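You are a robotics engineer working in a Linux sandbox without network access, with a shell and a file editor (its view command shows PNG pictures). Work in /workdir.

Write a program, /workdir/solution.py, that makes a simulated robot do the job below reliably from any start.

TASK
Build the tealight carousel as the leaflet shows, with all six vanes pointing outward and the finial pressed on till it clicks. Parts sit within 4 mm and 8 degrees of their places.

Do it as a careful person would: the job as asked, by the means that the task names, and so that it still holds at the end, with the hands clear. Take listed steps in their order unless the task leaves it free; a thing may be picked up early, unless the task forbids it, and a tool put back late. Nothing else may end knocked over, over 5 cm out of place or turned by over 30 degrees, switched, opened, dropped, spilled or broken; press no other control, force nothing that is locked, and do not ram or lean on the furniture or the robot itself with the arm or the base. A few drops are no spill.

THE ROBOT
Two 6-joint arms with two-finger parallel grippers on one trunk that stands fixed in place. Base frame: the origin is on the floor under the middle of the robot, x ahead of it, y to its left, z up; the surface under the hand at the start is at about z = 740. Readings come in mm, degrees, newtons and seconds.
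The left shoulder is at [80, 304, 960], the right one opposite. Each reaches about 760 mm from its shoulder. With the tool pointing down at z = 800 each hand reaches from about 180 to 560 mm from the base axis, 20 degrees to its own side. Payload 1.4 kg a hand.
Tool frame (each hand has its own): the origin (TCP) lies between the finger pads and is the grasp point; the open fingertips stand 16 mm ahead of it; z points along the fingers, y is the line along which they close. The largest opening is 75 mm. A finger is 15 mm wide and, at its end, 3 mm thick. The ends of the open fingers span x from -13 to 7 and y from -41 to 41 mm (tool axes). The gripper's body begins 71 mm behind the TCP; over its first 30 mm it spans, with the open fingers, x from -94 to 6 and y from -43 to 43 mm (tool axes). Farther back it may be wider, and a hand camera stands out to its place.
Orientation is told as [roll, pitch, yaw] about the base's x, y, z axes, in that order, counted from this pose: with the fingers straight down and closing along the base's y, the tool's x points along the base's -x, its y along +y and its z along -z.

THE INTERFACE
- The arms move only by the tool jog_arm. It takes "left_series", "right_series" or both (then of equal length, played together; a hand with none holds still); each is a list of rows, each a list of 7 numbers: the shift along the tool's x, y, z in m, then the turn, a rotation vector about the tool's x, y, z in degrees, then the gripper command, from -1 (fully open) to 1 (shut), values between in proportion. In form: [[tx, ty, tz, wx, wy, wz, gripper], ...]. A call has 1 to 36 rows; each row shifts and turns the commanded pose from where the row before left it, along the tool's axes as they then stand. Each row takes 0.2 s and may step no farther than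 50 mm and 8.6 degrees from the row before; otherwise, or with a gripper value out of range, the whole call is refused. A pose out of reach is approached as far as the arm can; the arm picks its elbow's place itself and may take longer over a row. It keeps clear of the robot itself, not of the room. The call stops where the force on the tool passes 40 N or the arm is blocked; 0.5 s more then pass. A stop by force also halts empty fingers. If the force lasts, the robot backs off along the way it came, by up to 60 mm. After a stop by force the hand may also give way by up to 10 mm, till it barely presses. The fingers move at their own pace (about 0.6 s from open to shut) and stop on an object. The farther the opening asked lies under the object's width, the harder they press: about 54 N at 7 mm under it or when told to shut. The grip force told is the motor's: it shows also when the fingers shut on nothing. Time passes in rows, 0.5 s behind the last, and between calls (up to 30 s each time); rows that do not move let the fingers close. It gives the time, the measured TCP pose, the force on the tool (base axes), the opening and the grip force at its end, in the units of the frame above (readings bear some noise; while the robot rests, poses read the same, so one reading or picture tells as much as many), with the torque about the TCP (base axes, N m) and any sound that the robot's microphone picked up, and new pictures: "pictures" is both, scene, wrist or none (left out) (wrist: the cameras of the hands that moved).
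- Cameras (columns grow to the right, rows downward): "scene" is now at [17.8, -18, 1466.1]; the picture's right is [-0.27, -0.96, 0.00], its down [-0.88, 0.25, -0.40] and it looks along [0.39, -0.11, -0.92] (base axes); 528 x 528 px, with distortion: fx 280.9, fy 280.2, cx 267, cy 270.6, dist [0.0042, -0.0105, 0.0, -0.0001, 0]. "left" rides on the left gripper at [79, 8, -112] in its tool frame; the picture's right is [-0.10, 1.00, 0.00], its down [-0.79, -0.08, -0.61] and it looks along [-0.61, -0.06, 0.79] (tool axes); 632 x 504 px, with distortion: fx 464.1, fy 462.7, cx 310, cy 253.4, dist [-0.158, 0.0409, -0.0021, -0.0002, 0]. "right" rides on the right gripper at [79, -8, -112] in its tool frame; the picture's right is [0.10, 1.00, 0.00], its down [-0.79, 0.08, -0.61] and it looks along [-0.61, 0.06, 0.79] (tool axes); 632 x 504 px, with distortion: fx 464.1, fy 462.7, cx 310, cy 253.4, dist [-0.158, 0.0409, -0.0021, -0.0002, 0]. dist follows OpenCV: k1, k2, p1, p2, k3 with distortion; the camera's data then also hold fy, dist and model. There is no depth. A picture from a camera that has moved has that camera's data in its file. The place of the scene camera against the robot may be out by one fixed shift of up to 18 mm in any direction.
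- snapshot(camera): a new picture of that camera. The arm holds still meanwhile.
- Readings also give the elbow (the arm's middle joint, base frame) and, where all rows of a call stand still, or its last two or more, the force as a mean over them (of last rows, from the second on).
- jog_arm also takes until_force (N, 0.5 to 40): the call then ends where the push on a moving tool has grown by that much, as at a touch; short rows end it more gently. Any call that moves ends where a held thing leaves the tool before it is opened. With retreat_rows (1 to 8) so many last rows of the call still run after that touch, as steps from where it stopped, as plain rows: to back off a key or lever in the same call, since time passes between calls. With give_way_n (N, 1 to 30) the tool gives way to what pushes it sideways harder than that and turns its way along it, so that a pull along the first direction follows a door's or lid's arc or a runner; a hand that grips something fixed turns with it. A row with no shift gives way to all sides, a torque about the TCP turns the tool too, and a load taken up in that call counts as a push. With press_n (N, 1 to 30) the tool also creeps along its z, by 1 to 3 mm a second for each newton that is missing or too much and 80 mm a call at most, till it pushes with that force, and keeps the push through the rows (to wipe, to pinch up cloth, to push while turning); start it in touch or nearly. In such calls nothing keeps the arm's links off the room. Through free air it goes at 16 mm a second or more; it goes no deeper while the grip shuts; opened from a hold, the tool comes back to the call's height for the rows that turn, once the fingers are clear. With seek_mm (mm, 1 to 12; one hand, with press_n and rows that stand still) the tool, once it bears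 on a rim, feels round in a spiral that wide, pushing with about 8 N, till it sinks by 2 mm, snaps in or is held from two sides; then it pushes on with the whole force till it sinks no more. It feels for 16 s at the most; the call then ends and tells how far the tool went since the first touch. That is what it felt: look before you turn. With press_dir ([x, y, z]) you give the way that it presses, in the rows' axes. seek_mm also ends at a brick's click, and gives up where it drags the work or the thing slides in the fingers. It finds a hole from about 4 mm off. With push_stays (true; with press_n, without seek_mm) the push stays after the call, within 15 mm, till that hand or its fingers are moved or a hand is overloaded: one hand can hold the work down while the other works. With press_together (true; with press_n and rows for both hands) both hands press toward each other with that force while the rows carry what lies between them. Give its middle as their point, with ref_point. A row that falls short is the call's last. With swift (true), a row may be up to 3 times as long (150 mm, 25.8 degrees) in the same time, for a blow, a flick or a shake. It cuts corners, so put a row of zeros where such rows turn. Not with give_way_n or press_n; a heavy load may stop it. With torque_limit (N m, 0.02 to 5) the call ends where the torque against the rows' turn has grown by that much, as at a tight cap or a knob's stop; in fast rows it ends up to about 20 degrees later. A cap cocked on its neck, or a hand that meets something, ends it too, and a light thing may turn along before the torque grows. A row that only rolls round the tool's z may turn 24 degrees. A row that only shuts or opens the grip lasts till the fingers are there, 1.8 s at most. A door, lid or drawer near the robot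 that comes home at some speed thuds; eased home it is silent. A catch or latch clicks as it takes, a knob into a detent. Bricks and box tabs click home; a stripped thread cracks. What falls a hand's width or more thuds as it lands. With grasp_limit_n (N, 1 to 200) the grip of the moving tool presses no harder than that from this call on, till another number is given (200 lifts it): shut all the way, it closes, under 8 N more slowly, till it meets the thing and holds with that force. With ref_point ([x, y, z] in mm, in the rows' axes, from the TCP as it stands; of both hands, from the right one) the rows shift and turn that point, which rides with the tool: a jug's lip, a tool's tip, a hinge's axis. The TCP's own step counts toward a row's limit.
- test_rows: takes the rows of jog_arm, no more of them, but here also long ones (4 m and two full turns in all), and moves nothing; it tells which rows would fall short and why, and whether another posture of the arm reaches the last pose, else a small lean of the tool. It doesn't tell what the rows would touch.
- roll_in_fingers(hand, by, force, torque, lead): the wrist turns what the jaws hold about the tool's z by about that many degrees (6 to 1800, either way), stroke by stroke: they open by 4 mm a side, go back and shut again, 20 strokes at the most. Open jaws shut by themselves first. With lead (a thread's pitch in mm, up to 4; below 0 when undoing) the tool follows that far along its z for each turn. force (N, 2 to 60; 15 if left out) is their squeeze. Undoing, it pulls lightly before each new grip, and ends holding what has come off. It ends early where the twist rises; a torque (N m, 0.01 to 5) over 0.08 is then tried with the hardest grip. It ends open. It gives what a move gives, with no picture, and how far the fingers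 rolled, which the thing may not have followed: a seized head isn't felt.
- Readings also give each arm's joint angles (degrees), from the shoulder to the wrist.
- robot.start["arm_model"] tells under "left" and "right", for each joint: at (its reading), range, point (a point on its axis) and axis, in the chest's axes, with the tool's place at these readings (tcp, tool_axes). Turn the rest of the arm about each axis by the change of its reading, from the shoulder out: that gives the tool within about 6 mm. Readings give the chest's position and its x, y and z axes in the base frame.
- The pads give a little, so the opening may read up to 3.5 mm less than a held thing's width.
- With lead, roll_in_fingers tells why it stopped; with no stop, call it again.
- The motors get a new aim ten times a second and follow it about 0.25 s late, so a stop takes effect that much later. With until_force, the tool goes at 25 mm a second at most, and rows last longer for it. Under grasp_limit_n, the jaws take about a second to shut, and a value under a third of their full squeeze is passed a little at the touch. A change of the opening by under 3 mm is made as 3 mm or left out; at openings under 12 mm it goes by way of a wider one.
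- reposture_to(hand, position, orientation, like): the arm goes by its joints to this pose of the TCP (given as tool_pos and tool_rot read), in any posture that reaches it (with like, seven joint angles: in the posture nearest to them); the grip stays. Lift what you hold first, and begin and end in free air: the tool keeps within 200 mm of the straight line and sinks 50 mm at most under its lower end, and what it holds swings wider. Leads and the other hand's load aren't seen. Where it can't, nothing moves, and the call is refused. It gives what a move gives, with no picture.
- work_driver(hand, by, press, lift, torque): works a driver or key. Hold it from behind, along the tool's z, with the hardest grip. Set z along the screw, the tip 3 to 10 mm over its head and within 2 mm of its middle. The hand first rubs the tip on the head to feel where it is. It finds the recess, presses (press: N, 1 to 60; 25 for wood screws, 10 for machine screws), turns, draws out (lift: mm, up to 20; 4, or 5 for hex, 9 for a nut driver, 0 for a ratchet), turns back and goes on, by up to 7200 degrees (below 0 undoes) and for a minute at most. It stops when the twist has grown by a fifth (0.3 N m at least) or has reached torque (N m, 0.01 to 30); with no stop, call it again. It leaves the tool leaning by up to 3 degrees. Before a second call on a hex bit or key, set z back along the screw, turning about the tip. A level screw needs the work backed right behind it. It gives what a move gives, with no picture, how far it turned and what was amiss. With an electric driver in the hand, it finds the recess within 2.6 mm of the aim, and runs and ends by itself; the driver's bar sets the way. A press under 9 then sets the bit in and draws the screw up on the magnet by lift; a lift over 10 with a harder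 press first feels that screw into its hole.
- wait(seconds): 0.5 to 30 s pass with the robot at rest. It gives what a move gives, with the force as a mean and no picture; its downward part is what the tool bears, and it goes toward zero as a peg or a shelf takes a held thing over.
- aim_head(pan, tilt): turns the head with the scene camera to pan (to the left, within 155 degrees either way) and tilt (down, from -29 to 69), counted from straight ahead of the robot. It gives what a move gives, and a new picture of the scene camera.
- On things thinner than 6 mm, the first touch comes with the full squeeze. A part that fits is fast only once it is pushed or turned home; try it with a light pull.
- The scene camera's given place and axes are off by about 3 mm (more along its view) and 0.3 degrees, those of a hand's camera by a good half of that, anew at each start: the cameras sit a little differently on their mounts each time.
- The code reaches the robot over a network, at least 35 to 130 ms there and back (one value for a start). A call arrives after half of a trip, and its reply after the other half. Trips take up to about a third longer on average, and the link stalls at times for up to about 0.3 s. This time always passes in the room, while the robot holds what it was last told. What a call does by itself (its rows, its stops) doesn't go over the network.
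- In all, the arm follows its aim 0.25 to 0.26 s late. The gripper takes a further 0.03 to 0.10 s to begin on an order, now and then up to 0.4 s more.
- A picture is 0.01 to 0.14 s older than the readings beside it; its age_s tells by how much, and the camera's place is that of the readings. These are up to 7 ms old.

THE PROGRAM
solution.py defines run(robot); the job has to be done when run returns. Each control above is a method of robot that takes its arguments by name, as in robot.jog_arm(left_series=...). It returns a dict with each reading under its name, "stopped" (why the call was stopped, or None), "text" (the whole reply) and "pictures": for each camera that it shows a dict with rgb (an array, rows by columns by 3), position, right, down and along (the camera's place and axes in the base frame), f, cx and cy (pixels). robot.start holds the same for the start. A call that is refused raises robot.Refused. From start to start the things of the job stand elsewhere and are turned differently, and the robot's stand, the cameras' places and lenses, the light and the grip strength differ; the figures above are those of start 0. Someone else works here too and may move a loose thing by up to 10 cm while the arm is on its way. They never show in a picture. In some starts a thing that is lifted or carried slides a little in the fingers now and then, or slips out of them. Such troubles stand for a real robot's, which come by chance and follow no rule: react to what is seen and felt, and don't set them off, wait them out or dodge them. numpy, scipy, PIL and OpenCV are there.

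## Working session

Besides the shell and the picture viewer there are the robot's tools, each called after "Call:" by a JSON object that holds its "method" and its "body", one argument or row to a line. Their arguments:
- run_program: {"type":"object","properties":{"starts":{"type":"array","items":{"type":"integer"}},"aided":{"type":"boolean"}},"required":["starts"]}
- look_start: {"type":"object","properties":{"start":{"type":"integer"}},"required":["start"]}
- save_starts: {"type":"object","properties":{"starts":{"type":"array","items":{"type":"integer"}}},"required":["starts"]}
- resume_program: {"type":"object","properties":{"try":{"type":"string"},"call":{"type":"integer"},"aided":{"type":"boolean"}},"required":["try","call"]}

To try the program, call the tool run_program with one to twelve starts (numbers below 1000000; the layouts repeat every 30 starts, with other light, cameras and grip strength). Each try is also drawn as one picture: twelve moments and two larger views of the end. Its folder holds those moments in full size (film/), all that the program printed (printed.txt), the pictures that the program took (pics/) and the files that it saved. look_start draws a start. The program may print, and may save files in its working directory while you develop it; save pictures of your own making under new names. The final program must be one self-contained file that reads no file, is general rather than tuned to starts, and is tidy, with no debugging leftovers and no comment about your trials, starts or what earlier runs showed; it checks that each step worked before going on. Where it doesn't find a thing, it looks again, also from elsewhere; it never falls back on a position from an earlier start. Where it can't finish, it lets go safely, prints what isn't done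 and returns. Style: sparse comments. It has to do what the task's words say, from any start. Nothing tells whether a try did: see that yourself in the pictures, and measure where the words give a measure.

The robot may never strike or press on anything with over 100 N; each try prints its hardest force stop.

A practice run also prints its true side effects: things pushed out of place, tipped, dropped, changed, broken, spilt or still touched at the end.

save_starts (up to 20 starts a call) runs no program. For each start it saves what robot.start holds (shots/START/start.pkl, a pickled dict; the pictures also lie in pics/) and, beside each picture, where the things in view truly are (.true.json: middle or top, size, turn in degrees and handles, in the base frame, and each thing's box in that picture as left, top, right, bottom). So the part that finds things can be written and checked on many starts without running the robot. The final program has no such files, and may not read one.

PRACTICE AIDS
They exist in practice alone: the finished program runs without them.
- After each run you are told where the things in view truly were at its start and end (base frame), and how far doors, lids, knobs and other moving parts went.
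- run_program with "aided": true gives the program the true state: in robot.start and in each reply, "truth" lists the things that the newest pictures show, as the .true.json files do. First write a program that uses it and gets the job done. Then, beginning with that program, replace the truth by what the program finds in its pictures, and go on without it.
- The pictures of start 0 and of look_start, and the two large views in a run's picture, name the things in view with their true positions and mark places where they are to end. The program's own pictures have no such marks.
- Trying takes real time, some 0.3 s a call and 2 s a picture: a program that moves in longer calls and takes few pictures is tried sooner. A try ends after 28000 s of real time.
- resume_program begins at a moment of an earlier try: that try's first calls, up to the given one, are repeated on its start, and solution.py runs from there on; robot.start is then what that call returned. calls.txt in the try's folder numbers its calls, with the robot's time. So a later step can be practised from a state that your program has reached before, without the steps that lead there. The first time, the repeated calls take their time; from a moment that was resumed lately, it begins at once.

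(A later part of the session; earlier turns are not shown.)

```bash
cd /workdir; ls; wc -l src/*.py; cat src/job.py
```

```text
my
old
out.txt
pics
runs
shots
solution.py
src
start0
   213 src/arm.py
   393 src/bench.py
   653 src/job.py
   154 src/kin.py
   105 src/paths.py
   186 src/shapes.py
   399 src/vision.py
  2103 total
HANDY = 25  # degrees left of the line from the right shoulder to the hub: there a vane is set in most easily
FINIAL_RIM = 10.9


class Grip:
    """How a kind of part is held: which point of the fingers meets it at what height, and from which sides."""

    def __init__(self, depths, height, width, leans, best, force=200, lift=30, hover=(70, 0), spare=26,
                 turns=range(0, 360, 10), offsets=(0,), sways=(0,)):
        self.width, self.force, self.lift, self.hover, self.opening = width, force, lift, hover, min(width + spare, 60)
        self.poses, self.costs = [], []
        for turn, lean, offset, sway, depth in itertools.product(turns, leans, offsets, sways, np.ravel(depths)):
            pinch = shift(0, offset, height(lean) if callable(height) else height) @ pose(ry(sway))
            self.poses.append(pinch @ pointing(turn, lean) @ shift(0.3 * (10 - depth), 0, -depth))
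            self.costs.append(0.4 * abs(lean - best) + 0.5 * abs(sway) + 2.2 * (depth - np.min(depths)))
        self.poses, self.costs = np.array(self.poses), np.array(self.costs)

    def before(self, grasp, share=1.0):
        return shift(z=share * self.hover[1]) @ grasp @ shift(z=-share * self.hover[0])


def below(top):
    """The lowest grip on a long part that leaves its top clear of the gripper's body."""
    return lambda lean: top + 8 - 64 / math.cos(math.radians(lean))


GRIPS = {
    TEALIGHT: Grip(12, 13.8, 38, range(0, 45, 5), 10, force=25),
    TURNTABLE: Grip(2, below(PIN_TOP), 8.8, range(10, 65, 5), 15, lift=40),
    POST: Grip(2, 126, 14, range(10, 50, 5), 15, lift=40),
    BEAM: Grip((4, 6, 8, 10), 6, 26, range(-20, 45, 10), 10, hover=(50, 15), spare=15, turns=(-90, 90),
               offsets=(-30, -20, 20, 30), sways=range(-25, 26, 5)),
    HUB: Grip(7, 30, 22, range(0, 45, 5), 15),
    VANE: Grip(10, 13, 13, range(0, 45, 5), 15, lift=40, hover=(15, 45), turns=(0,)),
    FINIAL: Grip(7, 15, 19, range(10, 50, 5), 15),
}


class Seat:
    """Where a part belongs on another, the heights at which it has to pass a rim, and how it may be turned."""

    def __init__(self, kind, parent, local, gates, turns=range(0, 360, 10), guides=None, swing=None):
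        """Guides are the rods that make up the rim at each height; swing is the heading to leave the hub at."""
        self.kind, self.parent, self.local, self.gates = kind, parent, local, gates
        self.guides, self.swing = guides or {}, swing
        self.depth, self.middles = max(gates, default=0), {gate: np.array([0, 0, gate]) for gate in gates}
        self.turns = np.array([spin(turn) for turn in turns])

    @property
    def pose(self):
        return self.local if self.parent is None else self.parent.pose @ self.local

    def offset(self, part):
        return (inv(self.pose) @ part.pose)[:3, 3]

    def gauge(self, part):
        """Notes where the part has to be to pass each rim; rods that it already sits on don't count, as it drags them."""
        for gate, rods in self.guides.items():
            if all(self.offset(part)[2] > top + 2 for top in self.guides if self.guides[top] == rods):
                tips = [apply(inv(self.pose) @ rod.pose, (0, 0, BEAM_HEIGHT + gate)) for rod in rods]
                self.middles[gate] = np.r_[np.mean(tips, axis=0)[:2], gate]

    def rims(self):
        """Points that a camera should see while the part goes in."""
        centres = [(*self.offset(rod)[:2], gate) for gate, rods in self.guides.items() for rod in rods]
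        centres = centres or [(0, 0, self.depth + self.kind.skin[:, 2].min())]
        return apply(self.pose, [rz(a) @ [14, 0, z] + at for at in centres for a in range(0, 360, 45) for z in (2, 12)])

    def swung(self, share=1.0):
        """The motion that turns the hub to its heading."""
        hub = self.parent.pose
        return hub @ spin(share * wrap(self.swing - heading(hub))) @ inv(hub)


class Job:
    def __init__(self, robot):
        self.robot = robot
        self.arms = [Arm(robot, side) for side in ("left", "right")]
        self.arms[0].partner, self.arms[1].partner = self.arms[::-1]
        self.bench = Bench(self.arms)
        self.spots, self.shunned, self.doubted, self.unseen = [], [], [], []
        self.attempt, self.random = 0, np.random.default_rng(0)

    def note(self, *args):
        pass

    def travel(self, arm, goal):
        if np.abs(goal - arm.q).max() < 0.5:
            return
        path = Room(self.bench, arm).route(goal)
        if path is None:
            self.park(arm.partner)
            path = Room(self.bench, arm).route(goal)
        if path is None:
            raise Trouble(f"the {arm.side} arm finds no way")
        arm.follow(path)

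    def visit(self, arm, goal):
        """Takes an empty hand to a posture from which it is to look."""
        self.travel(arm, goal)
        if arm.opening < WIDE_OPEN - 3:
            arm.fingers(WIDE_OPEN)

    def station(self, arm, inward, lean=10):
        """A posture high above the bench, swung so many degrees towards the other arm."""
        swing = inward if arm.side == "right" else -inward
        place = arm.chain.foot + rz(swing) @ [235, 0, 0]
        return arm.chain.ik(pointing(swing, lean, (place[0], place[1], self.bench.height + 290)))

    def park(self, arm):
        goal = self.station(arm, -25)
        if np.abs(goal - arm.q).max() > 3:
            path = Room(self.bench, arm).route(goal)
            if path is None:
                raise Trouble(f"the {arm.side} arm finds no way back")
            arm.follow(path)

    def make_way(self, arm, poses):
        """Parks the other arm if it is near to these poses of the hand."""
        if Room(self.bench, arm).apart(*arm.balls(arm.joints_for(poses), WIDE_OPEN, arm.load())).min() < 35:
            self.park(arm.partner)

    def scan(self, arm, goal, doubtful=()):
        """Looks for missing parts from one posture, and returns the known ones that it saw; doubtful ones may be dropped."""
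        bench = self.bench
        self.visit(arm, goal)
        fit = bench.look([arm], focus=doubtful)
        if bench.parts and not bench.sighted(fit, arm):
            return []
        seen = [part for part in bench.parts if bench.found(fit, part)]
        for part in doubtful:
            if bench.missed(fit, part) and part.loose:
                bench.lose(part)
        bench.discover(arm, fit.views[0][0])
        return seen or bench.parts[:1]

    def stations(self):
        left, right = self.arms
        for lean, step in ((10, 0), (24, 12), (0, -12), (17, 6)):
            for arm, angles in ((right, (25, 0, -25, -48)), (left, (45, 20, -5))):
                for angle in angles:
                    yield arm, self.station(arm, angle + step, lean)

    def survey(self):
        """Looks over the bench with both hands until every part has been seen from two places."""
        bench, sure = self.bench, set()
        for number, (arm, goal) in enumerate(self.stations()):
            seen = self.scan(arm, goal, [part for part in bench.parts if part not in sure])
            if seen:
                sure.update(seen)
                bench.regauge(arm)
            self.note('survey', arm.side, goal[0], [k.name for k in self.bench.missing()], [p.kind.name for p in bench.parts if p not in sure])
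            if not bench.missing() and (sure.issuperset(bench.parts) or number > 12):
                return bench.measure_area()
        raise Trouble("not found: " + ", ".join(kind.name for kind in bench.missing()))

    def glance(self, arm, goal):
        try:
            self.scan(arm, goal)
        except Trouble:
            arm.resync(0)

    def search(self, near):
        """Looks for a lost part, first around the place where it was last known."""
        bench = self.bench
        ring = np.array([rz(a) @ [70, 0, 0] + [near[0], near[1], bench.height + 30] for a in range(0, 360, 45)])
        free = sorted((arm for arm in self.arms if not arm.held), key=lambda arm: np.linalg.norm(arm.pose[:3, 3] - near))
        eye = None
        for arm in free * 2:
            goal = Room(bench, arm).viewpoint(ring, eye, (340, 420)) if bench.missing() else None
            if goal is not None:
                self.glance(arm, goal)
                eye = arm.eye
        for arm, goal in self.stations():
            if arm in free and bench.missing():
                self.glance(arm, goal)
        if bench.missing():
            raise Trouble("not found again: " + ", ".join(kind.name for kind in bench.missing()))

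    def review(self, parts):
        """Looks at the parts from other sides until each has been found, and returns those that haven't."""
        bench, eye = self.bench, None
        for arm in [arm for arm in self.arms if not arm.held] * 2:
            points = np.vstack([apply(part.pose, part.kind.sparse[::6]) for part in parts])
            goal = Room(bench, arm).viewpoint(points, arm.eye if eye is None else eye, (270, 340, 420))
            if goal is not None:
                self.visit(arm, goal)
                fit, eye = bench.look([arm], parts), arm.eye
                parts = [part for part in parts if not bench.found(fit, part)]
            if not parts:
                break
        return parts

    def ease(self, arm, poses):
        """The cost of each series of hand poses for the arm's joints; infinite where one is out of reach."""
        q = arm.joints_for(poses)
        margin = np.minimum(arm.chain.margin(q), arm.camera_gap(q) + 2).reshape(poses.shape[:-2]).min(0)
        q = q.reshape(*poses.shape[:-2], 6)
        strain = np.maximum(20 - margin, 0) + 0.7 * np.maximum(58 - q[..., 2].min(0), 0)
        return np.where(margin > 4, strain + 0.12 * (np.abs(q[0, ..., 5]) + np.abs(q[0, ..., 4] - 90)), np.inf)

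    def clear(self, room, poses, opening):
        q = room.arm.joints_for(poses[:3])
        return room.clearance(np.vstack([q, (q[0] + q[1:]) / 2]), opening).min()

    def placings(self, seat, grasps):
        """For each turn in the seat and each grasp: the hand's pose when seated, hovering, drawn back and swung round."""
        seated = (seat.pose @ seat.turns)[:, None] @ grasps
        poses = [seated, shift(z=seat.depth + 24) @ seated, seated @ shift(z=-40)]
        return np.array(poses if seat.swing is None else poses + [seat.swung() @ T for T in poses[::2]])

    def choose_grasp(self, part, seat, at=None):
        """The cost, arm and grasp that suit both the part's place and its seat best, or None."""
        grip, options = GRIPS[part.kind], []
        grasps = (part.pose if at is None else at) @ grip.poses
        picks = np.array([grasps, shift(z=grip.lift) @ grasps, grip.before(grasps)])
        shunned = sum(20 * (np.linalg.norm((grasps - T)[:, :3] * [40, 40, 40, 1], axis=(1, 2)) < 18) for T in self.shunned)
        for arm in self.arms:
            costs = self.ease(arm, picks) + grip.costs + shunned + 3 * max(self.attempt - 1, 0) * self.random.random(len(grasps))
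            usable = np.nonzero(np.isfinite(costs))[0]
            if len(usable):
                places = self.placings(seat, grip.poses[usable])
                totals = self.ease(arm, places) + costs[usable]
                room = Room(self.bench, arm, [part], alone=True)
                options += [(totals[t, k], room, usable[k], places[:, t, k]) for t, k in zip(*np.nonzero(np.isfinite(totals)))]
        best, gaps, tried = None, {}, 0
        for cost, room, k, places in sorted(options, key=lambda option: option[0]):
            if tried > 250 or (best and best[0] < cost):
                break
            if (room, k) not in gaps:
                gaps[room, k] = self.clear(room, picks[:, k], grip.opening)
            if gaps[room, k] > 0:
                tried += 1
                gap = min(gaps[room, k], self.clear(room, places, grip.width + 12))
                if gap > 0 and (best is None or cost + 2 * max(6 - gap, 0) < best[0]):
                    best = cost + 2 * max(6 - gap, 0), room.arm, grip.poses[k]
        return best

    def choose_turn(self, arm, seat):
        """The cost, turn in the seat and hand poses that suit the held part best, or None."""
        places = self.placings(seat, inv(arm.held.local)[None])[:, :, 0]
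        costs, room = np.minimum(self.ease(arm, places), 100), Room(self.bench, arm, alone=True)
        margins = arm.chain.margin(arm.joints_for(places).reshape(len(places), -1, 6)).min(0)
        options = []
        for k in np.nonzero(margins > -2)[0]:
            gap = self.clear(room, places[:, k], arm.opening + 12)
            if gap > -6:
                options.append((costs[k] + 3 * max(8 - gap, 0) + 5 * max(4 - margins[k], 0), seat.turns[k], places[:, k]))
        return min(options, key=lambda option: option[0], default=None)

    def halts(self, seat):
        """Free places on the bench where a part for the seat can be set down and gripped anew."""
        kind, bench, turns = seat.kind, self.bench, [heading(turn) for turn in seat.turns]
        if kind.holder:
            taken = [part.pose[:2, 3] for part in bench.all(kind) if part.loose]
            free = [holder for holder in bench.all(kind.holder) if all(math.dist(holder.pose[:2, 3], at) > 10 for at in taken)]
            return [Seat(kind, holder, np.eye(4), {VANE: [15.6], BEAM: []}.get(kind, [14]), turns) for holder in free]
        level = [spot for spot in self.spots if abs(spot[2, 3] - bench.height - kind.standing[2, 3]) < 4]
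        return [Seat(kind, None, spot, [], turns) for spot in level if bench.vacant(kind, spot)]

    def detour(self, part, seat):
        """Sets a part down where it can be gripped in a way that suits the seat; tells if there is such a place."""
        options = []
        for halt in self.halts(seat):
            first = self.choose_turn(part.parent, halt) if part.held else self.choose_grasp(part, halt)
            second = first and self.choose_grasp(part, seat, halt.pose)
            if second:
                options.append((first[0] + second[0], first, halt))
        if options:
            _, first, halt = min(options, key=lambda option: option[0])
            self.place(part.parent if part.held else self.lift(self.grab(part, *first[1:])), halt)
        return bool(options)

    def fetch(self, seat):
        """Has a part ready in a hand for the seat, and returns that arm."""
        for arm in self.arms:
            if arm.held and not ((self.attempt == 3 or not self.choose_turn(arm, seat)) and self.detour(arm.held, seat)):
                return arm
        for _ in range(2):
            loose = [part for part in self.bench.all(seat.kind) if part.loose]
            choices = [(*choice, part) for part in loose for choice in [self.choose_grasp(part, seat)] if choice]
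            if choices:
                _, arm, grasp, part = min(choices, key=lambda choice: choice[0])
< truncated lines 302-379 >
...ble(f"the {part.kind.name}'s seat is out of reach")
        _, turn, poses = choice
        self.make_way(arm, poses)
        self.travel(arm, arm.joints_for(shift(z=4) @ poses[1]))
        foot = part.kind.sparse[np.linalg.norm(part.kind.sparse, axis=1) < 25]
        eyes = self.watch(arm, np.vstack([seat.rims(), apply(part.pose, foot)]), poses)
        self.inspect(eyes, seat)
        self.note('hover', offset_of(part, seat), len(eyes))
        try:
            self.insert(arm, seat, turn, eyes)
        except Trouble:
            if not arm.snapped:
                raise
        self.let_go(arm, seat, turn, eyes)
        for _ in range(2):
            if part.seated and part.kind is not FINIAL and part.askew and not self.review([part]) and part.askew:
                self.take_again([part], seat.swing, push=True)
        return part

    def insert(self, arm, seat, turn, eyes):
        """Taps the part lightly on each rim, correcting by sight, until it has slipped past; then lowers it home."""
        part, taps, plunge, arm.snapped = arm.held, 0, 3.5, False

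        def hand(offset):
            return self.hand_at(arm, seat, turn, offset)

        seat.gauge(part)
        while True:
            height = seat.offset(part)[2]
            ahead = [gate for gate in seat.gates if height > gate - 1.6]
            if not ahead:
                break
            if taps > 6 + 3 * len(seat.gates):
                raise Trouble(f"the {part.kind.name} doesn't go in")
            gate = ahead[0]
            room = min([23] + [passed - gate - 7 for passed in seat.gates if passed > gate])
            if gate < seat.depth and height > gate + room:
                self.sink(arm, seat, turn, seat.middles[gate] + [0, 0, room - 4])
                self.inspect(eyes, seat, True)
                seat.gauge(part)
            arm.reach(hand(seat.middles[gate] + [0, 0, 6]), hand(seat.middles[gate] + [0, 0, room]), 1.3, part.local[:3, 3], 3)
            self.inspect(eyes, seat, height < gate + 3 or gate < seat.depth)
            seat.gauge(part)
            self.note('poised', gate, offset_of(part, seat), seat.middles[gate])
            aim = seat.middles[gate] + rz(137 * taps) @ [0.6 * (taps > len(seat.gates)), 0, 0]
            arm.approach(hand(aim), hand(aim + [0, 0, 14]), part.local[:3, 3], True, plunge / 14)
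            self.note('tap', seat.offset(part) - aim, arm.force)
            self.inspect(eyes, seat, True)
            self.note('seen', gate, offset_of(part, seat), seat.middles[gate])
            taps, plunge = taps + 1, min(plunge + 1.5, 7) if seat.offset(part)[2] > gate + 0.7 else max(plunge - 0.5, 3.5)
        snaps = part.kind is FINIAL and seat.parent is not None
        for push in (1.5, 4, 7):
            self.sink(arm, seat, turn, (0, 0, 0), push)
            self.inspect(eyes, seat, True)
            self.note('sunk', offset_of(part, seat))
            if seat.offset(part)[2] < (4.5 if snaps else 1.5):
                break
        else:
            if seat.offset(part)[2] > 0.6 * min(seat.gates, default=8):
                raise Trouble(f"the {part.kind.name} doesn't go home")
        if snaps:
            if not arm.snapped and not arm.press(part.local[:3, 3], range(8, 45, 4)):
                raise Trouble("the finial doesn't click")
            self.bench.look(eyes, self.bench.frame_parts())

    def sink(self, arm, seat, turn, goal, push=0.0):
        """Lowers the part in steps as long as it follows, aiming at last so far below the goal."""
        part = arm.held
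        for _ in range(14):
            before = seat.offset(part)[2]
            arm.line(self.hand_at(arm, seat, turn, (*goal[:2], max(before - 8, goal[2]) - push)), pace=3, free=False)
            now = seat.offset(part)
            self.note('sink', now, arm.force)
            if now[2] < goal[2] + 1 or now[2] > before - 1:
                break

    def upright(self, swing):
        """The hub's pose at a heading when the frame doesn't lean."""
        base = self.bench.all(BASE)[0].pose
        return base @ shift(z=HOLE_FLOOR + SHOULDER) @ spin(swing - heading(base))

    def square(self, swing):
        """The nearest heading of the hub at which its spokes lie as the leaflet shows them."""
        return swing + wrap(heading(self.bench.all(BASE)[0].pose) + 30 - swing, 60)

    def drift(self):
        """How far the turntable has been dragged round from the way that the leaflet shows it."""
        return wrap(heading(self.bench.all(TURNTABLE)[0].pose) - heading(self.bench.axes), 120)

    def trim(self, hub):
        """The heading to turn the hub to by the finial, which takes the turntable along."""
        now = heading(hub.pose)
        return now + np.clip(self.square(now - self.drift()) - now, -30, 30)

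    def stray(self, hub, swing):
        """How far the hub has to go sideways and to turn to stand upright at a heading."""
        return (self.upright(swing) - hub.pose)[:3, 3] * [1, 1, 0], wrap(swing - heading(hub.pose))

    def steer(self, arm, seat, eyes):
        """With a part held in the hub, turns the hub to its heading and stands the frame upright."""
        hub = seat.parent
        for _ in range(4):
            lean, by = self.stray(hub, seat.swing)
            self.note('STEER', lean, by, offset_of(arm.held, seat), truly(self.robot))
            if seat.kind is VANE:
                lean[2] = 1 - seat.offset(arm.held)[2]  # a vane that bears on the hub would tip it
            if np.linalg.norm(lean[:2]) < 2 and lean[2] > -1.3 and abs(by) < 2:
                return
            centre = hub.pose[:3, 3]
            righting = pose((self.upright(seat.swing) @ inv(hub.pose @ spin(by)))[:3, :3], centre + lean) @ shift(*-centre)
            poses = [righting @ seat.swung(share) @ arm.pose for share in np.linspace(0, 1, int(abs(by) / 10) + 2)[1:]]
            arm.follow(arm.joints_for(np.array(poses)), pace=6, free=False)
            self.bench.repose(hub, hub.local @ spin(by))
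            if self.bench.missed(self.bench.look(eyes, self.bench.frame_parts()), hub):
                return

    def let_go(self, arm, seat, turn, eyes):
        part, bench = arm.held, self.bench
        if seat.swing is not None:
            with contextlib.suppress(Trouble):
                self.steer(arm, seat, eyes)
        arm.held = None
        part.attach(seat.parent, seat.local @ turn)
        if part.seated and seat.parent.kind not in KINDS:
            part.attach(None, part.pose)
        arm.fingers(arm.opening + 14)
        arm.line(arm.pose @ shift(z=-40), pace=8)
        fit = bench.look(eyes, [part, *(bench.frame_parts() if part.wobbly else ())])
        self.note('END', offset_of(part, seat), fit.match(part), truly(self.robot))
        if not bench.found(fit, part) and self.review([part]):
            bench.lose(part)
            raise Trouble(f"the {part.kind.name} has left its seat")

    def take_again(self, parts, swing, push=False):
        """Grips the handiest of some seated parts anew, to push it home or to steer the hub with it."""
        options = []
        for part in parts:
            seat = Seat(part.kind, part.parent, shift(*part.home) @ spin(heading(part.local)), [], (0,), swing=swing)
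            choice = self.choose_grasp(part, seat)
            options += [(*choice, part, seat)] if choice else []
        self.note('AGAIN', [part.kind.name for part in parts], len(options), swing)
        if options:
            _, arm, grasp, part, seat = min(options, key=lambda option: option[0])
            poses = self.placings(seat, grasp[None])[:, 0, 0]
            self.make_way(arm, poses)
            self.travel(arm, arm.joints_for(GRIPS[part.kind].before(part.pose @ grasp)))
            eyes = self.watch(arm, seat.rims(), poses)
            self.grab(part, arm, grasp)
            if push:
                self.insert(arm, seat, np.eye(4), eyes)
            self.let_go(arm, seat, np.eye(4), eyes)

    def withdraw(self):
        """Gets both hands clear of the parts after a step has gone wrong."""
        for arm in self.arms:
            if arm.held and not arm.holds(arm.held):
                self.bench.lose(arm.held)
            if not arm.held and arm.grip > 0.9:
                arm.fingers(arm.opening + 16)
            for _ in range(5):
                if Room(self.bench, arm, alone=True).gaps(arm.q, load=arm.load())[0, 0] > 20:
                    break
                arm.line(shift(z=25) @ arm.pose if arm.held else shift(z=10) @ arm.pose @ shift(z=-25), pace=6)

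    def recover(self):
        self.withdraw()
        doubted, self.doubted = self.doubted, []
        if doubted:
            self.review(doubted)
        if self.bench.missing():
            self.search(self.bench.lost_at)

    def persist(self, step, *args):
        """Does a step, starting it afresh whenever it goes wrong."""
        for self.attempt in range(6):
            try:
                if self.attempt:
                    self.recover()
                return step(*args)
            except Trouble as trouble:
                self.note('TROUBLE', trouble)
                last = trouble
        raise last

    def fit(self, seat):
        return self.place(self.fetch(seat), seat)

    def fit_vane(self, hub, handy):
        """Sets a vane in the free socket that lies nearest to the handy bearing, and swings the next socket there."""
        vanes = [vane for vane in self.bench.all(VANE) if vane.seated]
        free = [turn for turn in range(0, 360, 60) if all(abs(wrap(heading(vane.local) - turn)) > 30 for vane in vanes)]
        if not free:
            return
        turn = min(free, key=lambda turn: abs(wrap(heading(hub.pose) + turn + 10 - handy)))
        off = wrap(heading(hub.pose) + turn - handy)
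        if vanes and abs(off) > (10 if self.attempt > 1 else 30) and not any(arm.held for arm in self.arms):
            return self.take_again(vanes, heading(hub.pose) - np.clip(off, -45, 45))
        swing = handy - turn - 60 if len(free) > 1 else self.square(handy - turn - 22 - self.drift()) + self.drift()
        self.fit(Seat(VANE, hub, spin(turn) @ shift(SOCKET_RADIUS, 0, SOCKET_TOP), [15.6], (0,), swing=swing))

    def verify(self, hub, finial):
        """Looks the carousel over with the hands clear, and rights it by the finial if it leans."""
        for again in (True, True, False):
            for arm in self.arms:
                self.park(arm)
            self.unseen = self.review([part for part in self.bench.parts if part.seated])
            swing = self.trim(hub)
            lean, by = self.stray(hub, swing)
            self.note('VERIFY', lean, by, self.drift(), [p.kind.name for p in self.unseen], [p.kind.name for p in self.bench.parts if p.seated and p.askew], truly(self.robot))
            if not again or (np.linalg.norm(lean) < 3 and abs(by) < 5):
                break
            self.take_again([finial], swing)

    def put_back(self, arm):
        """Sets a held part down in a free holder or on a place that it came from."""
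        halts = self.halts(Seat(arm.held.kind, None, np.eye(4), [], range(0, 360, arm.held.kind.period or 10)))
        halts = [halt for halt in halts if self.choose_turn(arm, halt)]
        if halts:
            self.place(arm, halts[0])

    def lay_down(self, arm):
        """Lowers a held part to a bare piece of the bench and lets go of it."""
        bench, room = self.bench, Room(self.bench, arm, alone=True)
        low, high = bench.extent
        spots = apply(bench.axes, self.random.uniform(low, high, (300, 3)))
        poses = np.tile(arm.pose, (len(spots), 1, 1))
        poses[:, :3, 3] = spots
        poses[:, 2, 3] = bench.height + 1 + arm.pose[2, 3] - apply(arm.pose, arm.load())[:, 2].min()
        q = arm.joints_for(poses)
        best = poses[np.argmax(np.minimum(room.gaps(q, load=arm.load())[:, 0], 4 * arm.chain.margin(q)))]
        self.travel(arm, arm.joints_for(shift(z=60) @ best))
        arm.line(best, pace=5, free=False)
        part, arm.held = arm.held, None
        part.attach(None, part.pose)
        arm.fingers(arm.opening + 14)
        arm.line(shift(z=60) @ arm.pose, pace=8)

    def finish(self):
        """Lets go of whatever is still held, and clears the hands."""
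        for arm in self.arms:
            for step in (self.put_back, self.lay_down, self.park, self.park):
                with contextlib.suppress(Trouble, self.robot.Refused):
                    self.withdraw()
                    if arm.held or step == self.park:
                        step(arm)

    def undone(self):
        """What is left to do."""
        notes = []
        for kind in KINDS[1:]:
            good = [part for part in self.bench.all(kind) if part.seated and not part.askew and part not in self.unseen]
            if len(good) < kind.count:
                notes.append(f"{kind.name}: {len(good)} of {kind.count} in place")
        return notes

    def build(self):
        """Follows the leaflet, and yields the name of each step before it begins."""
        if not self.bench.parts:
            yield "finding the parts"
            self.survey()
        bench = self.bench
        base = bench.all(BASE)[0]

        def put(kind, parent, local, *args, **options):
            for part in bench.all(kind):
                if part.seated and np.allclose(part.home, local[:3, 3], atol=1):
                    return part
            return self.persist(self.fit, Seat(kind, parent, local, *args, **options))

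        yield "tealights"
        for x, y in sorted(RINGS, key=lambda at: -apply(base.pose, (*at, 0))[0]):
            put(TEALIGHT, base, shift(x, y, SLAB), [6.2])
        yield "turntable"
        turntable = put(TURNTABLE, base, shift(z=HOLE_FLOOR), [14], heading(bench.axes) - heading(base.pose) + np.arange(0, 360, 120))
        yield "posts"
        sides = sorted((-POST_SPAN, POST_SPAN), key=lambda y: apply(base.pose, (0, y, 0))[1])
        posts = [put(POST, base, shift(0, y, HOLE_FLOOR), [14]) for y in sides]
        yield "beam"
        guides = {PIN_TOP - BEAM_HEIGHT: [turntable], SHOULDER - BEAM_HEIGHT: [turntable], TENON: posts}
        put(BEAM, base, shift(z=HOLE_FLOOR + BEAM_HEIGHT), list(guides), (0, 180), guides)
        yield "hub"
        x, y, _ = base.pose[:3, 3] - self.arms[1].chain.foot
        handy = math.degrees(math.atan2(y, x)) + HANDY
        hub = put(HUB, turntable, shift(z=SHOULDER), [PIN_TOP - SHOULDER], handy - heading(turntable.pose) + np.arange(0, 360, 60))
        yield "vanes"
        for _ in range(14):
            self.persist(self.fit_vane, hub, handy)
        if not all(vane.seated for vane in bench.all(VANE)):
            raise Trouble("the free sockets can't be brought within reach")
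        yield "finial"
        finial = put(FINIAL, hub, shift(z=HUB_HEIGHT), [FINIAL_RIM], swing=self.trim(hub))
        yield "last look"
        self.persist(self.verify, hub, finial)
```

```bash
cd /workdir; sed -n 298,382p src/job.py
```

```text
        if self.bench.astray(fit, 0.55):
            raise Trouble(f"the {arm.side} hand has lost its bearings")

    def grab(self, part, arm, grasp):
        grip = GRIPS[part.kind]
        self.note('GRASP', part.kind.name, arm.side, tilt(grasp @ pose(DOWN)), heading(part.pose @ grasp @ pose(DOWN)))
        self.shunned.append(part.pose @ grasp)
        arm.fingers(grip.opening)
        self.make_way(arm, np.array([part.pose @ grasp, shift(z=grip.lift) @ part.pose @ grasp, grip.before(part.pose @ grasp)]))
        self.travel(arm, arm.joints_for(grip.before(part.pose @ grasp)))
        self.check(arm, part)
        arm.line(grip.before(part.pose @ grasp, 0.4))
        self.check(arm, part)
        for _ in range(4):
            free = arm.reach(part.pose @ grasp, grip.before(part.pose @ grasp, 0.35), 1.6)
            self.check(arm, part)
            miss = (arm.pose - part.pose @ grasp)[:3, 3]
            there = np.linalg.norm(miss) < 3 and miss[2] > -2
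            if there or not free:
                break
        if not there:
            raise Trouble(f"the hand doesn't get to the {part.kind.name}")
        local, place = inv(arm.pose) @ part.pose, shift(*part.pose[:3, 3]) @ spin(heading(part.pose))
        arm.fingers(0, grasp_limit_n=grip.force)
        self.note('opening', arm.opening, miss)
        if not arm.holds(part) or arm.opening > grip.width + 5:
            raise Trouble(f"the fingers missed the {part.kind.name}")
        self.shunned.clear()
        if part.loose and not part.kind.holder:
            self.spots.append(place)
        self.bench.part_from_holder(part)
        local[1, 3] -= apply(local, grasp[:3, 3])[1]
        arm.held = part
        part.attach(arm, local)
        return arm

    def lift(self, arm):
        arm.line(shift(z=GRIPS[arm.held.kind].lift) @ arm.pose, pace=6)
        self.bench.look([arm])
        return arm

    def watch(self, arm, points, poses):
        """Brings the other hand's camera to where it sees the points from the side, clear of these hand poses."""
        other = arm.partner
        goal = Room(self.bench, other, ahead=arm.joints_for(poses)).viewpoint(points, arm.eye)
        if goal is None:
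            return [arm]
        if np.abs(goal - other.q).max() > 3:
            self.visit(other, goal)
        return [arm, other]

    def hand_at(self, arm, seat, turn, offset):
        return seat.pose @ shift(*offset) @ turn @ inv(arm.held.local)

    def inspect(self, eyes, seat, touched=False):
        fit = self.bench.look(eyes, self.bench.frame_parts() if touched else (), [seat.parent] if seat.parent else [])
        if seat.parent and self.bench.missed(fit, seat.parent):
            self.doubted = [seat.parent]
            raise Trouble(f"the {seat.parent.kind.name} is not where it was")

    def place(self, arm, seat):
        part, choice = arm.held, self.choose_turn(arm, seat)
        if not choice:
            raise Trouble(f"the {part.kind.name}'s seat is out of reach")
        _, turn, poses = choice
        self.make_way(arm, poses)
        self.travel(arm, arm.joints_for(shift(z=4) @ poses[1]))
        foot = part.kind.sparse[np.linalg.norm(part.kind.sparse, axis=1) < 25]
        eyes = self.watch(arm, np.vstack([seat.rims(), apply(part.pose, foot)]), poses)
        self.inspect(eyes, seat)
        self.note('hover', offset_of(part, seat), len(eyes))
        try:
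            self.insert(arm, seat, turn, eyes)
        except Trouble:
            if not arm.snapped:
                raise
        self.let_go(arm, seat, turn, eyes)
        for _ in range(2):
            if part.seated and part.kind is not FINIAL and part.askew and not self.review([part]) and part.askew:
                self.take_again([part], seat.swing, push=True)
        return part

    def insert(self, arm, seat, turn, eyes):
        """Taps the part lightly on each rim, correcting by sight, until it has slipped past; then lowers it home."""
        part, taps, plunge, arm.snapped = arm.held, 0, 3.5, False
```

```bash
cd /workdir; cat src/bench.py
```

```text
class Part:
    """A part on the bench, in a hand or in its seat: its pose is kept against whatever carries it."""

    def __init__(self, kind, T):
        self.kind, self.shape = kind, kind.shape
        self.holder = kind.holder and kind.holder.shape
        self.attach(None, T)

    def attach(self, parent, local):
        self.parent, self.home = parent, local[:3, 3]
        self.local = self.rest = local

    @property
    def pose(self):
        return self.local if self.parent is None else self.parent.pose @ self.local

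    @property
    def seated(self):
        return isinstance(self.parent, Part)

    @property
    def held(self):
        return isinstance(self.parent, Arm)

    @property
    def loose(self):
        return self.parent is None and self.kind.slack is not None

    @property
    def depth(self):
        return 1 + self.parent.depth if self.seated else 0

    @property
    def wobbly(self):
        """Whether the part stands in the frame, which leans as a whole at the least touch."""
        return self.seated and self.kind is not TEALIGHT

    @property
    def askew(self):
        """Whether a seated part sits high or aslant."""
        return self.local[2, 3] - self.home[2] > 2.8 or tilt(self.local) > 6.5

    @property
    def leeway(self):
        """How far the part may have got from its place once it was touched, in mm and degrees; in a hand, z is plumb."""
        if self.held:
            return 0.5, 0.6, 4, 1.8, 6, 3.5
        return self.kind.slack if self.seated else (7, 7, 0.6, 1.5, 1.5, 10)

    @property
    def play(self):
        """How far it may be from its place otherwise."""
        if self.held:
            return 0.2, 0.15, 0.5, 0.4, 0.9, 0.4
        if self.seated:
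            return np.maximum(0.2 * np.array(self.kind.slack), 0.25)
        return 1.5, 1.5, 0.4, self.kind.sway, self.kind.sway, 1.5

    def guesses(self):
        """Other poses, against its carrier, that the part may have taken."""
        if self.held:
            slid = [shift(*-drop * self.parent.pose[2, :3]) @ self.local for drop in (7, 14, 21)]
            return slid + [pose(ry(angle)) @ self.local for angle in (-12, 12, -24, 24)]
        if self.seated and self.kind in (TURNTABLE, HUB):
            return [self.local @ spin(way * angle) for angle in range(20, 181 if self.kind is HUB else 61, 20) for way in (1, -1)]
        return [self.local @ shift(z=height) for height in (5, 10)] if self.seated else []

    def moved(self, local, aside):
        """Takes a measured pose, and expects it next time as far as the part is free to move; a hand's own camera,
        without a view from aside, can't tell how far away its load is."""
        free = self.held | (np.array(self.leeway) >= 2)
        if aside or not self.held or np.abs(twist(inv(self.rest) @ local) * [1, 1, 1, 60, 60, 60]).max() > 2:
            self.rest = nudged(self.rest, free * twist(inv(self.rest) @ local))
        self.local = local


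class Bench:
    """What is known of the parts and the hands, kept up to date from the hand cameras."""

    def __init__(self, arms):
        self.arms = arms
        self.parts, self.sightings = [], []
        self.height, self.lost_at = 745.0, None
        self.axes, self.extent = np.eye(4), np.array([(0, -900, 0), (900, 900, 0)])

    def all(self, kind):
        return [part for part in self.parts if part.kind is kind]

    def frame_parts(self):
        return [part for part in self.parts if part.seated and part.kind in FRAME]

    def missing(self):
        return [kind for kind in KINDS if len(self.all(kind)) < kind.count]

    def part_from_holder(self, part):
        """Makes a part's holder a thing of its own, which stays where it is."""
        if part.holder:
            part.holder = None
            self.parts.append(Part(part.kind.holder, shift(*part.pose[:3, 3]) @ spin(heading(part.pose))))

    def lose(self, part):
        self.lost_at = part.pose[:3, 3]
        self.parts.remove(part)
        if part.held:
            part.parent.held = None

    def solids(self, but=()):
        return [(part.pose, shape) for part in self.parts for shape in (part.shape, part.holder) if shape and part not in but]

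    def hidden(self, arm, hand, points):
        """Which points are out of sight from one arm's camera with the hand at this pose."""
        other, eye = arm.partner, apply(hand, arm.mount[:3, 3])
        bodies = self.solids() + [(hand, hand_shape(WIDE_OPEN, arm.side)), (other.pose, hand_shape(other.opening, other.side))]
        return np.any([shape.hides(apply(inv(T), eye), apply(inv(T), points)) for T, shape in bodies], axis=0)

    def headroom(self, points):
        """The gap to the bench and the robot's trunk; beside the parts counts as cluttered, behind them as walled."""
        x, y, _ = np.moveaxis(apply(inv(self.axes), points), -1, 0)
        low, high = self.extent
        aside = np.maximum(low[1] - y, y - high[1])
        above = points[..., 2] - self.height
        return np.min([above, np.maximum(70 - aside, above - 120), high[0] + 65 - x, trunk_gap(points) - 6], axis=0)

    def measure_area(self):
        self.axes = spin(wrap(heading(self.all(BASE)[0].pose), 180))
        points = np.vstack([apply(inv(self.axes) @ part.pose, part.kind.sparse) for part in self.parts])
        self.extent = points.min(0), points.max(0)

    def regauge(self, arm):
        """Notes where a hand has found itself, then shifts and turns the map to suit all such readings."""
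        self.sightings.append((arm.read, arm.pose))
        read, seen = np.array(self.sightings).transpose(1, 0, 2, 3)
        a, b = ((T[:, :3, 3] - T[:, :3, 3].mean(0)) @ [1, 1j, 0] for T in (read, seen))
        turns = np.radians([heading(r @ inv(s)) for r, s in self.sightings])
        R = rz(np.angle(np.sum(a * b.conj() + 130 ** 2 * np.exp(1j * turns)), deg=True))
        G = pose(R, read[:, :3, 3].mean(0) - R @ seen[:, :3, 3].mean(0))
        self.sightings = [(r, G @ s) for r, s in self.sightings]
        self.height += G[2, 3]
        for part in self.parts:
            part.local, part.rest = G @ part.local, G @ part.rest
        for other in self.arms:
            if other.seen_at is not None:
                other.settle(G @ other.pose)

    def model(self, pictures, spreads, astray=()):
        fit = Fit()
        for arm in self.arms:
            fit.add(arm, arm.pose, spread=(7, 7, 7, 2.5, 2.5, 2.5) if arm in astray else arm.doubt() if arm in pictures else None)
            fit.block(arm, hand_shape(arm.opening, arm.side), 1.0 if arm in pictures else 6.0)
        for arm, picture in pictures.items():
            fit.view(picture, arm, arm.mount)
        for part in sorted(self.parts, key=lambda part: part.depth):
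            spread = spreads.get(part, part.play)
            fit.add(part, part.pose, part.shape, spread, part.parent, part.rest)
            if part.held:
                fit.ties.pop()
                x, _, z = -part.parent.pose[2, :3]
                pinch = pose(ry(math.degrees(math.atan2(x, z))), (0, 0, 8))
                fit.tie(part.parent, part, inv(part.rest) @ pinch, spread, pinch)
            if part.holder:
                fit.block(part, part.holder, -0.1)
        for beam in (part for part in self.all(BEAM) if part.seated):
            for rod in (part for part in self.all(POST) + self.all(TURNTABLE) if part.seated):
                hole = inv(beam.pose) @ rod.pose @ shift(z=BEAM_HEIGHT)
                hole[:3, 3] = 0, POST_SPAN * round(hole[1, 3] / POST_SPAN), 0
                fit.tie(rod, beam, hole, (0.5, 0.5, 1, 90, 90, 90), shift(z=BEAM_HEIGHT))
        return fit

    def look(self, arms, unsure=(), focus=(), pictures=None):
        """Locates hands and parts in fresh pictures; the unsure parts may have moved, those in focus must be found."""
        pictures = pictures or {arm: arm.picture() for arm in arms}
        wanted = [part for part in self.parts if part.held or part in focus or part in unsure]
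        fits = [self.locate(pictures, unsure)]
        amiss = [part for part in wanted if self.missed(fits[0], part, 0.72)]
        astray = self.astray(fits[0])
        if amiss or astray:
            unsure = [*unsure, *amiss, *self.frame_parts()]
            fits.append(self.locate(pictures, unsure, astray))
            if len(pictures) > 1:
                fits.append(self.locate(pictures, unsure, astray, late=[arm for arm in pictures if arm.held]))
            fits.append(self.relocate(max(fits, key=Fit.merit), pictures, unsure))
        merits = [fit.merit() for fit in fits]
        merits[0] += 5 + 0.02 * abs(merits[0])
        fit = fits[np.argmax(merits)]
        for arm in self.arms:
            if arm.held and (self.missed(fit, arm.held, 0.6 if len(pictures) > 1 else 0.72) or arm in self.astray(fit, 0.5)):
                fit = self.guess(fit, pictures, arm.held, unsure)
        self.absorb(fit)
        for part in sorted(wanted, key=lambda part: -part.depth):
            if not part.held and self.missed(fit, part, 0.6):
                fit = self.absorb(self.guess(fit, pictures, part))
        return fit

    def relocate(self, fit, pictures, unsure):
        """Starts afresh from where a fit has left the hands that are still astray, as long as that helps."""
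        errors = {arm: (arm.offsets, arm.error) for arm in pictures}
        while self.astray(fit, 0.75):
            for arm in pictures:
                arm.settle(fit.poses[arm])
            other = self.locate(pictures, unsure, self.astray(fit, 0.75))
            if other.merit() < fit.merit() + 10:
                break
            fit = other
        for arm, error in errors.items():
            arm.offsets, arm.error = error
        return fit

    def guess(self, fit, pictures, part, unsure=()):
        """Tries other poses for a part that a fit has missed, and returns the best fit."""
        best = part.local
        for local in part.guesses():
            self.repose(part, local)
            other = self.locate(pictures, [part, *unsure])
            gain, noise = other.merit() - fit.merit(), 8 + 0.03 * abs(fit.merit())
            if gain > noise or (gain > -noise and other.merit(part) > fit.merit(part) + 6 + 0.05 * fit.match(part)[1]):
                fit, best = other, local
        self.repose(part, best)
        return fit

    def repose(self, part, local):
        """Changes a part's pose; only the hub takes its riders along."""
        change = inv(part.local) @ local
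        part.local, part.rest = local, part.rest @ change
        for rider in self.parts:
            if rider.parent is part and part.kind is TURNTABLE:
                rider.local, rider.rest = inv(change) @ rider.local, inv(change) @ rider.rest

    def locate(self, pictures, unsure, astray=(), late=()):
        """Fits the hands to the steady parts, then the other parts; the late hands are placed by their load first."""
        fit = self.model(pictures, {part: part.leeway for part in unsure}, astray)
        frame = self.frame_parts()
        groups = [[part for part in self.parts if part.wobbly]] if any(part in frame for part in unsure) else []
        groups += [[part] for part in self.parts if part.held or (part in unsure and part not in frame)]
        standing = [part for part in self.parts if not part.held]
        known = [part for part in standing if not any(part in group for group in groups)]
        fit.muted = [(view, part) for view in fit.views if view[1] in late for part in standing]
        for view in fit.views:
            if view[1].doubt()[3] > 0.25 or view[1] in astray:
                fit.search(known, [view])
        for group in groups:
            fit.solve((3, 2.5), known).search(group)
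            known = known + group
        if fit.muted:
            fit.solve()
            fit.muted = []
            fit.search(standing, [view for view in fit.views if view[1] in late])
        return fit.solve()

    def absorb(self, fit):
        sighted = [arm for arm in self.arms if self.sighted(fit, arm)]
        for arm in self.arms:
            if arm in sighted or (arm.partner in sighted and arm.held and self.found(fit, arm.held)):
                arm.settle(fit.poses[arm])
                arm.seen_at = arm.q
        found = [part for part in self.parts if self.found(fit, part) and (sighted or part.held)]
        for part in self.parts:
            if part in found or (part in self.frame_parts() and any(other.wobbly for other in found)):
                local = fit.poses[part] if part.parent is None else inv(fit.poses[part.parent]) @ fit.poses[part]
                aside = [hits for (k, name), (hits, _) in fit.scores.items() if name is part and fit.views[k][1] is not part.parent]
                part.moved(local, sum(aside) > 10)
        return fit

    @staticmethod
    def sighting(fit, arm):
        """The share of the standing parts' edges that an arm's camera has found, and their number."""
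        scores = [score for (k, part), score in fit.scores.items() if fit.views[k][1] is arm and not part.held]
        hits, count = np.sum([(0, 0)] + scores, axis=0)
        return hits / max(count, 1), count

    def astray(self, fit, least=0.65):
        """The arms whose pictures disagree with the map."""
        return [arm for _, arm, _ in fit.views if self.sighting(fit, arm)[0] < least and self.sighting(fit, arm)[1] > 30]

    def sighted(self, fit, arm):
        share, count = self.sighting(fit, arm)
        return share > 0.55 and share * count > 35

    @staticmethod
    def found(fit, part):
        share, count = fit.match(part)
        return share > 0.55 and count > 12 and fit.firmness(part) > 0.22

    @staticmethod
    def missed(fit, part, least=0.4):
        share, count = fit.match(part)
        return count > 20 and (share < least or fit.firmness(part) < 0.4 * least)

    def discover(self, arm, picture, kinds=KINDS):
        """Adds the missing parts that a picture shows."""
        for kind in kinds:
            if kind not in self.missing() or MISTAKEN_FOR.get(kind) in self.missing() or (kind is not BASE and not self.parts):
                continue
            for T in self.propose(arm, picture, kind):
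                if kind in self.missing() and self.vacant(kind, T):
                    self.confirm(arm, picture, Part(kind, T))

    def refind(self, fit):
        """Looks in the same pictures for the loose parts that a fit has missed."""
        for picture, arm, _ in fit.views:
            for part in [part for part in self.parts if part.loose and self.missed(fit, part, 0.3) and self.sighted(fit, arm)]:
                self.part_from_holder(part)
                self.parts.remove(part)
                self.discover(arm, picture, [part.kind])
                if part.kind in self.missing():
                    self.parts.append(part)

    def vacant(self, kind, T):
        pts = apply(T, kind.skin[::1 + len(kind.skin) // 150])
        others = [part for part in self.parts if part.kind is not kind.holder]
        return all(np.mean(part.shape.distances(apply(inv(part.pose), pts)).min(0) < 3) < 0.15 for part in others)

    def open_pixels(self, arm, picture, but=None):
        """Where the picture shows neither a hand nor a known part."""
        back = inv(arm.pose @ arm.mount)
        bodies = self.solids([but]) + [(other.pose, hand_shape(other.opening, other.side)) for other in self.arms]
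        covered = np.max([picture.silhouette(back @ T, shape) for T, shape in bodies], axis=0)
        covered[int(0.83 * picture.height):] = 1
        return cv2.dilate(covered, np.ones((5, 5), np.uint8)) == 0

    def propose(self, arm, picture, kind):
        """Poses on the bench at which a part's paints would explain the picture, best first."""
        camera, shares, clear = arm.pose @ arm.mount, picture.paint_shares(), self.open_pixels(arm, picture)
        random = np.random.default_rng(0)
        standing = shift(z=self.height) @ kind.standing
        probes = {paint: [apply(standing, pts) for pts in pair] for paint, pair in kind.probes.items()}

        def score(places):
            turn = np.exp(1j * places[:, 2:])
            total, seen = 0, 0
            for paint, pair in probes.items():
                for pts, sign in zip(pair, (1, -1)):
                    flat = (pts[:, 0] + 1j * pts[:, 1]) * turn + places[:, :1] + 1j * places[:, 1:2]
                    uv, ok = picture.project(apply(inv(camera), np.stack([flat.real, flat.imag, pts[:, 2] + 0 * flat.real], -1)))
                    u, v = np.int32(uv.round() * ok[..., None]).transpose(2, 0, 1)
                    ok &= clear[v, u]
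                    total = total + sign * ((shares[paint][v, u] * ok).sum(1) + (sign < 0) * 2) / (ok.sum(1) + 3)
                    seen = seen + ok.mean(1)
            return total / len(probes) * np.clip(seen / len(probes) / 1.4, 0, 1)

        paint = kind.paint
        by_mat = cv2.blur(shares[MAT], (61, 61)) > 0.15
        v, u = np.nonzero((shares[paint] > 0.6) & clear & by_mat)
        if len(u) < 25:
            return []
        pick = random.integers(len(u), size=3000)
        rays = picture.rays(np.c_[u[pick], v[pick]]) @ camera[:3, :3].T
        anchors = probes[paint][0][random.integers(len(probes[paint][0]), size=len(pick))]
        hits = camera[:3, 3] + rays * ((anchors[:, 2] - camera[2, 3]) / np.minimum(rays[:, 2], -0.05))[:, None]
        turns = random.uniform(0, math.radians(kind.period), len(pick))
        flat = hits[:, 0] + 1j * hits[:, 1] - (anchors[:, 0] + 1j * anchors[:, 1]) * np.exp(1j * turns)
        places = np.c_[flat.real, flat.imag, turns]
        size = np.linalg.norm(probes[paint][0][:, :2], axis=1).max()
        for step in (8, 5, 3, 2, 1, 0):
            scores = score(places)
            order, best = np.argsort(-scores), []
            while len(order) and len(best) < (kind.count + 4) * (4 if step > 4 else 1):
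                best.append(order[0])
                apart = places[order] - places[order[0]]
                apart[:, 2] = 0.8 * size * wrap(apart[:, 2], math.radians(kind.period or 1))
                order = order[np.linalg.norm(apart, axis=1) > (12 if step > 4 else 25)]
            leaders, scores = places[best], scores[best]
            jitter = random.normal(size=(1200, 3)) * step * np.array([1, 1, (kind.period > 0) * 1.5 / size])
            places = np.vstack([leaders, leaders[random.integers(len(leaders), size=1200)] + jitter])
        return [pose(rz(math.degrees(turn)), (x, y, 0)) @ standing for (x, y, turn), s in zip(leaders, scores) if s > 0.3]

    def confirm(self, arm, picture, part):
        """Keeps a proposed part if its edges and paints are there."""
        first = part.kind is BASE and arm.seen_at is None
        if len(self.all(part.kind.holder)) + sum(other.holder is part.holder for other in self.parts) >= part.kind.count:
            part.holder = None
        self.parts.append(part)
        fit = self.model({arm: picture}, {part: (8, 8, 8 if first else 0.5, part.kind.sway, part.kind.sway, 7)})
        fit.tie(part, arm, inv(arm.pose) @ part.pose, (9, 9, 9, 9, 9, 9))
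        fit.solve((2.5, 2), self.parts[:-1]).search([part])
        fit.ties.pop()
        fit.solve((5, 4, 3, 2.5, 2, 1.5))
        share, count = fit.match(part)
        back = inv(fit.camera(fit.views[0])) @ fit.poses[part]
        paint = part.kind.paint
        pixels = (picture.silhouette(back, part.shape, paint) > 0)
        shown = pixels & self.open_pixels(arm, picture, part)
        painted = picture.paint_shares()[paint][shown].sum() / max(shown.sum(), 1)
        good = self.found(fit, part) and fit.firmness(part) > 0.4 and min(painted, shown.sum() / (pixels.sum() + 1)) > 0.55
        self.note(part, share, count, fit.firmness(part), painted, shown.sum() / max(pixels.sum(), 1), good)
        if not good:
            self.parts.pop()
            return
        if first:
            self.height = part.rest[2, 3] = fit.poses[part][2, 3]
        self.absorb(fit)

    def note(self, *args):
        pass
```

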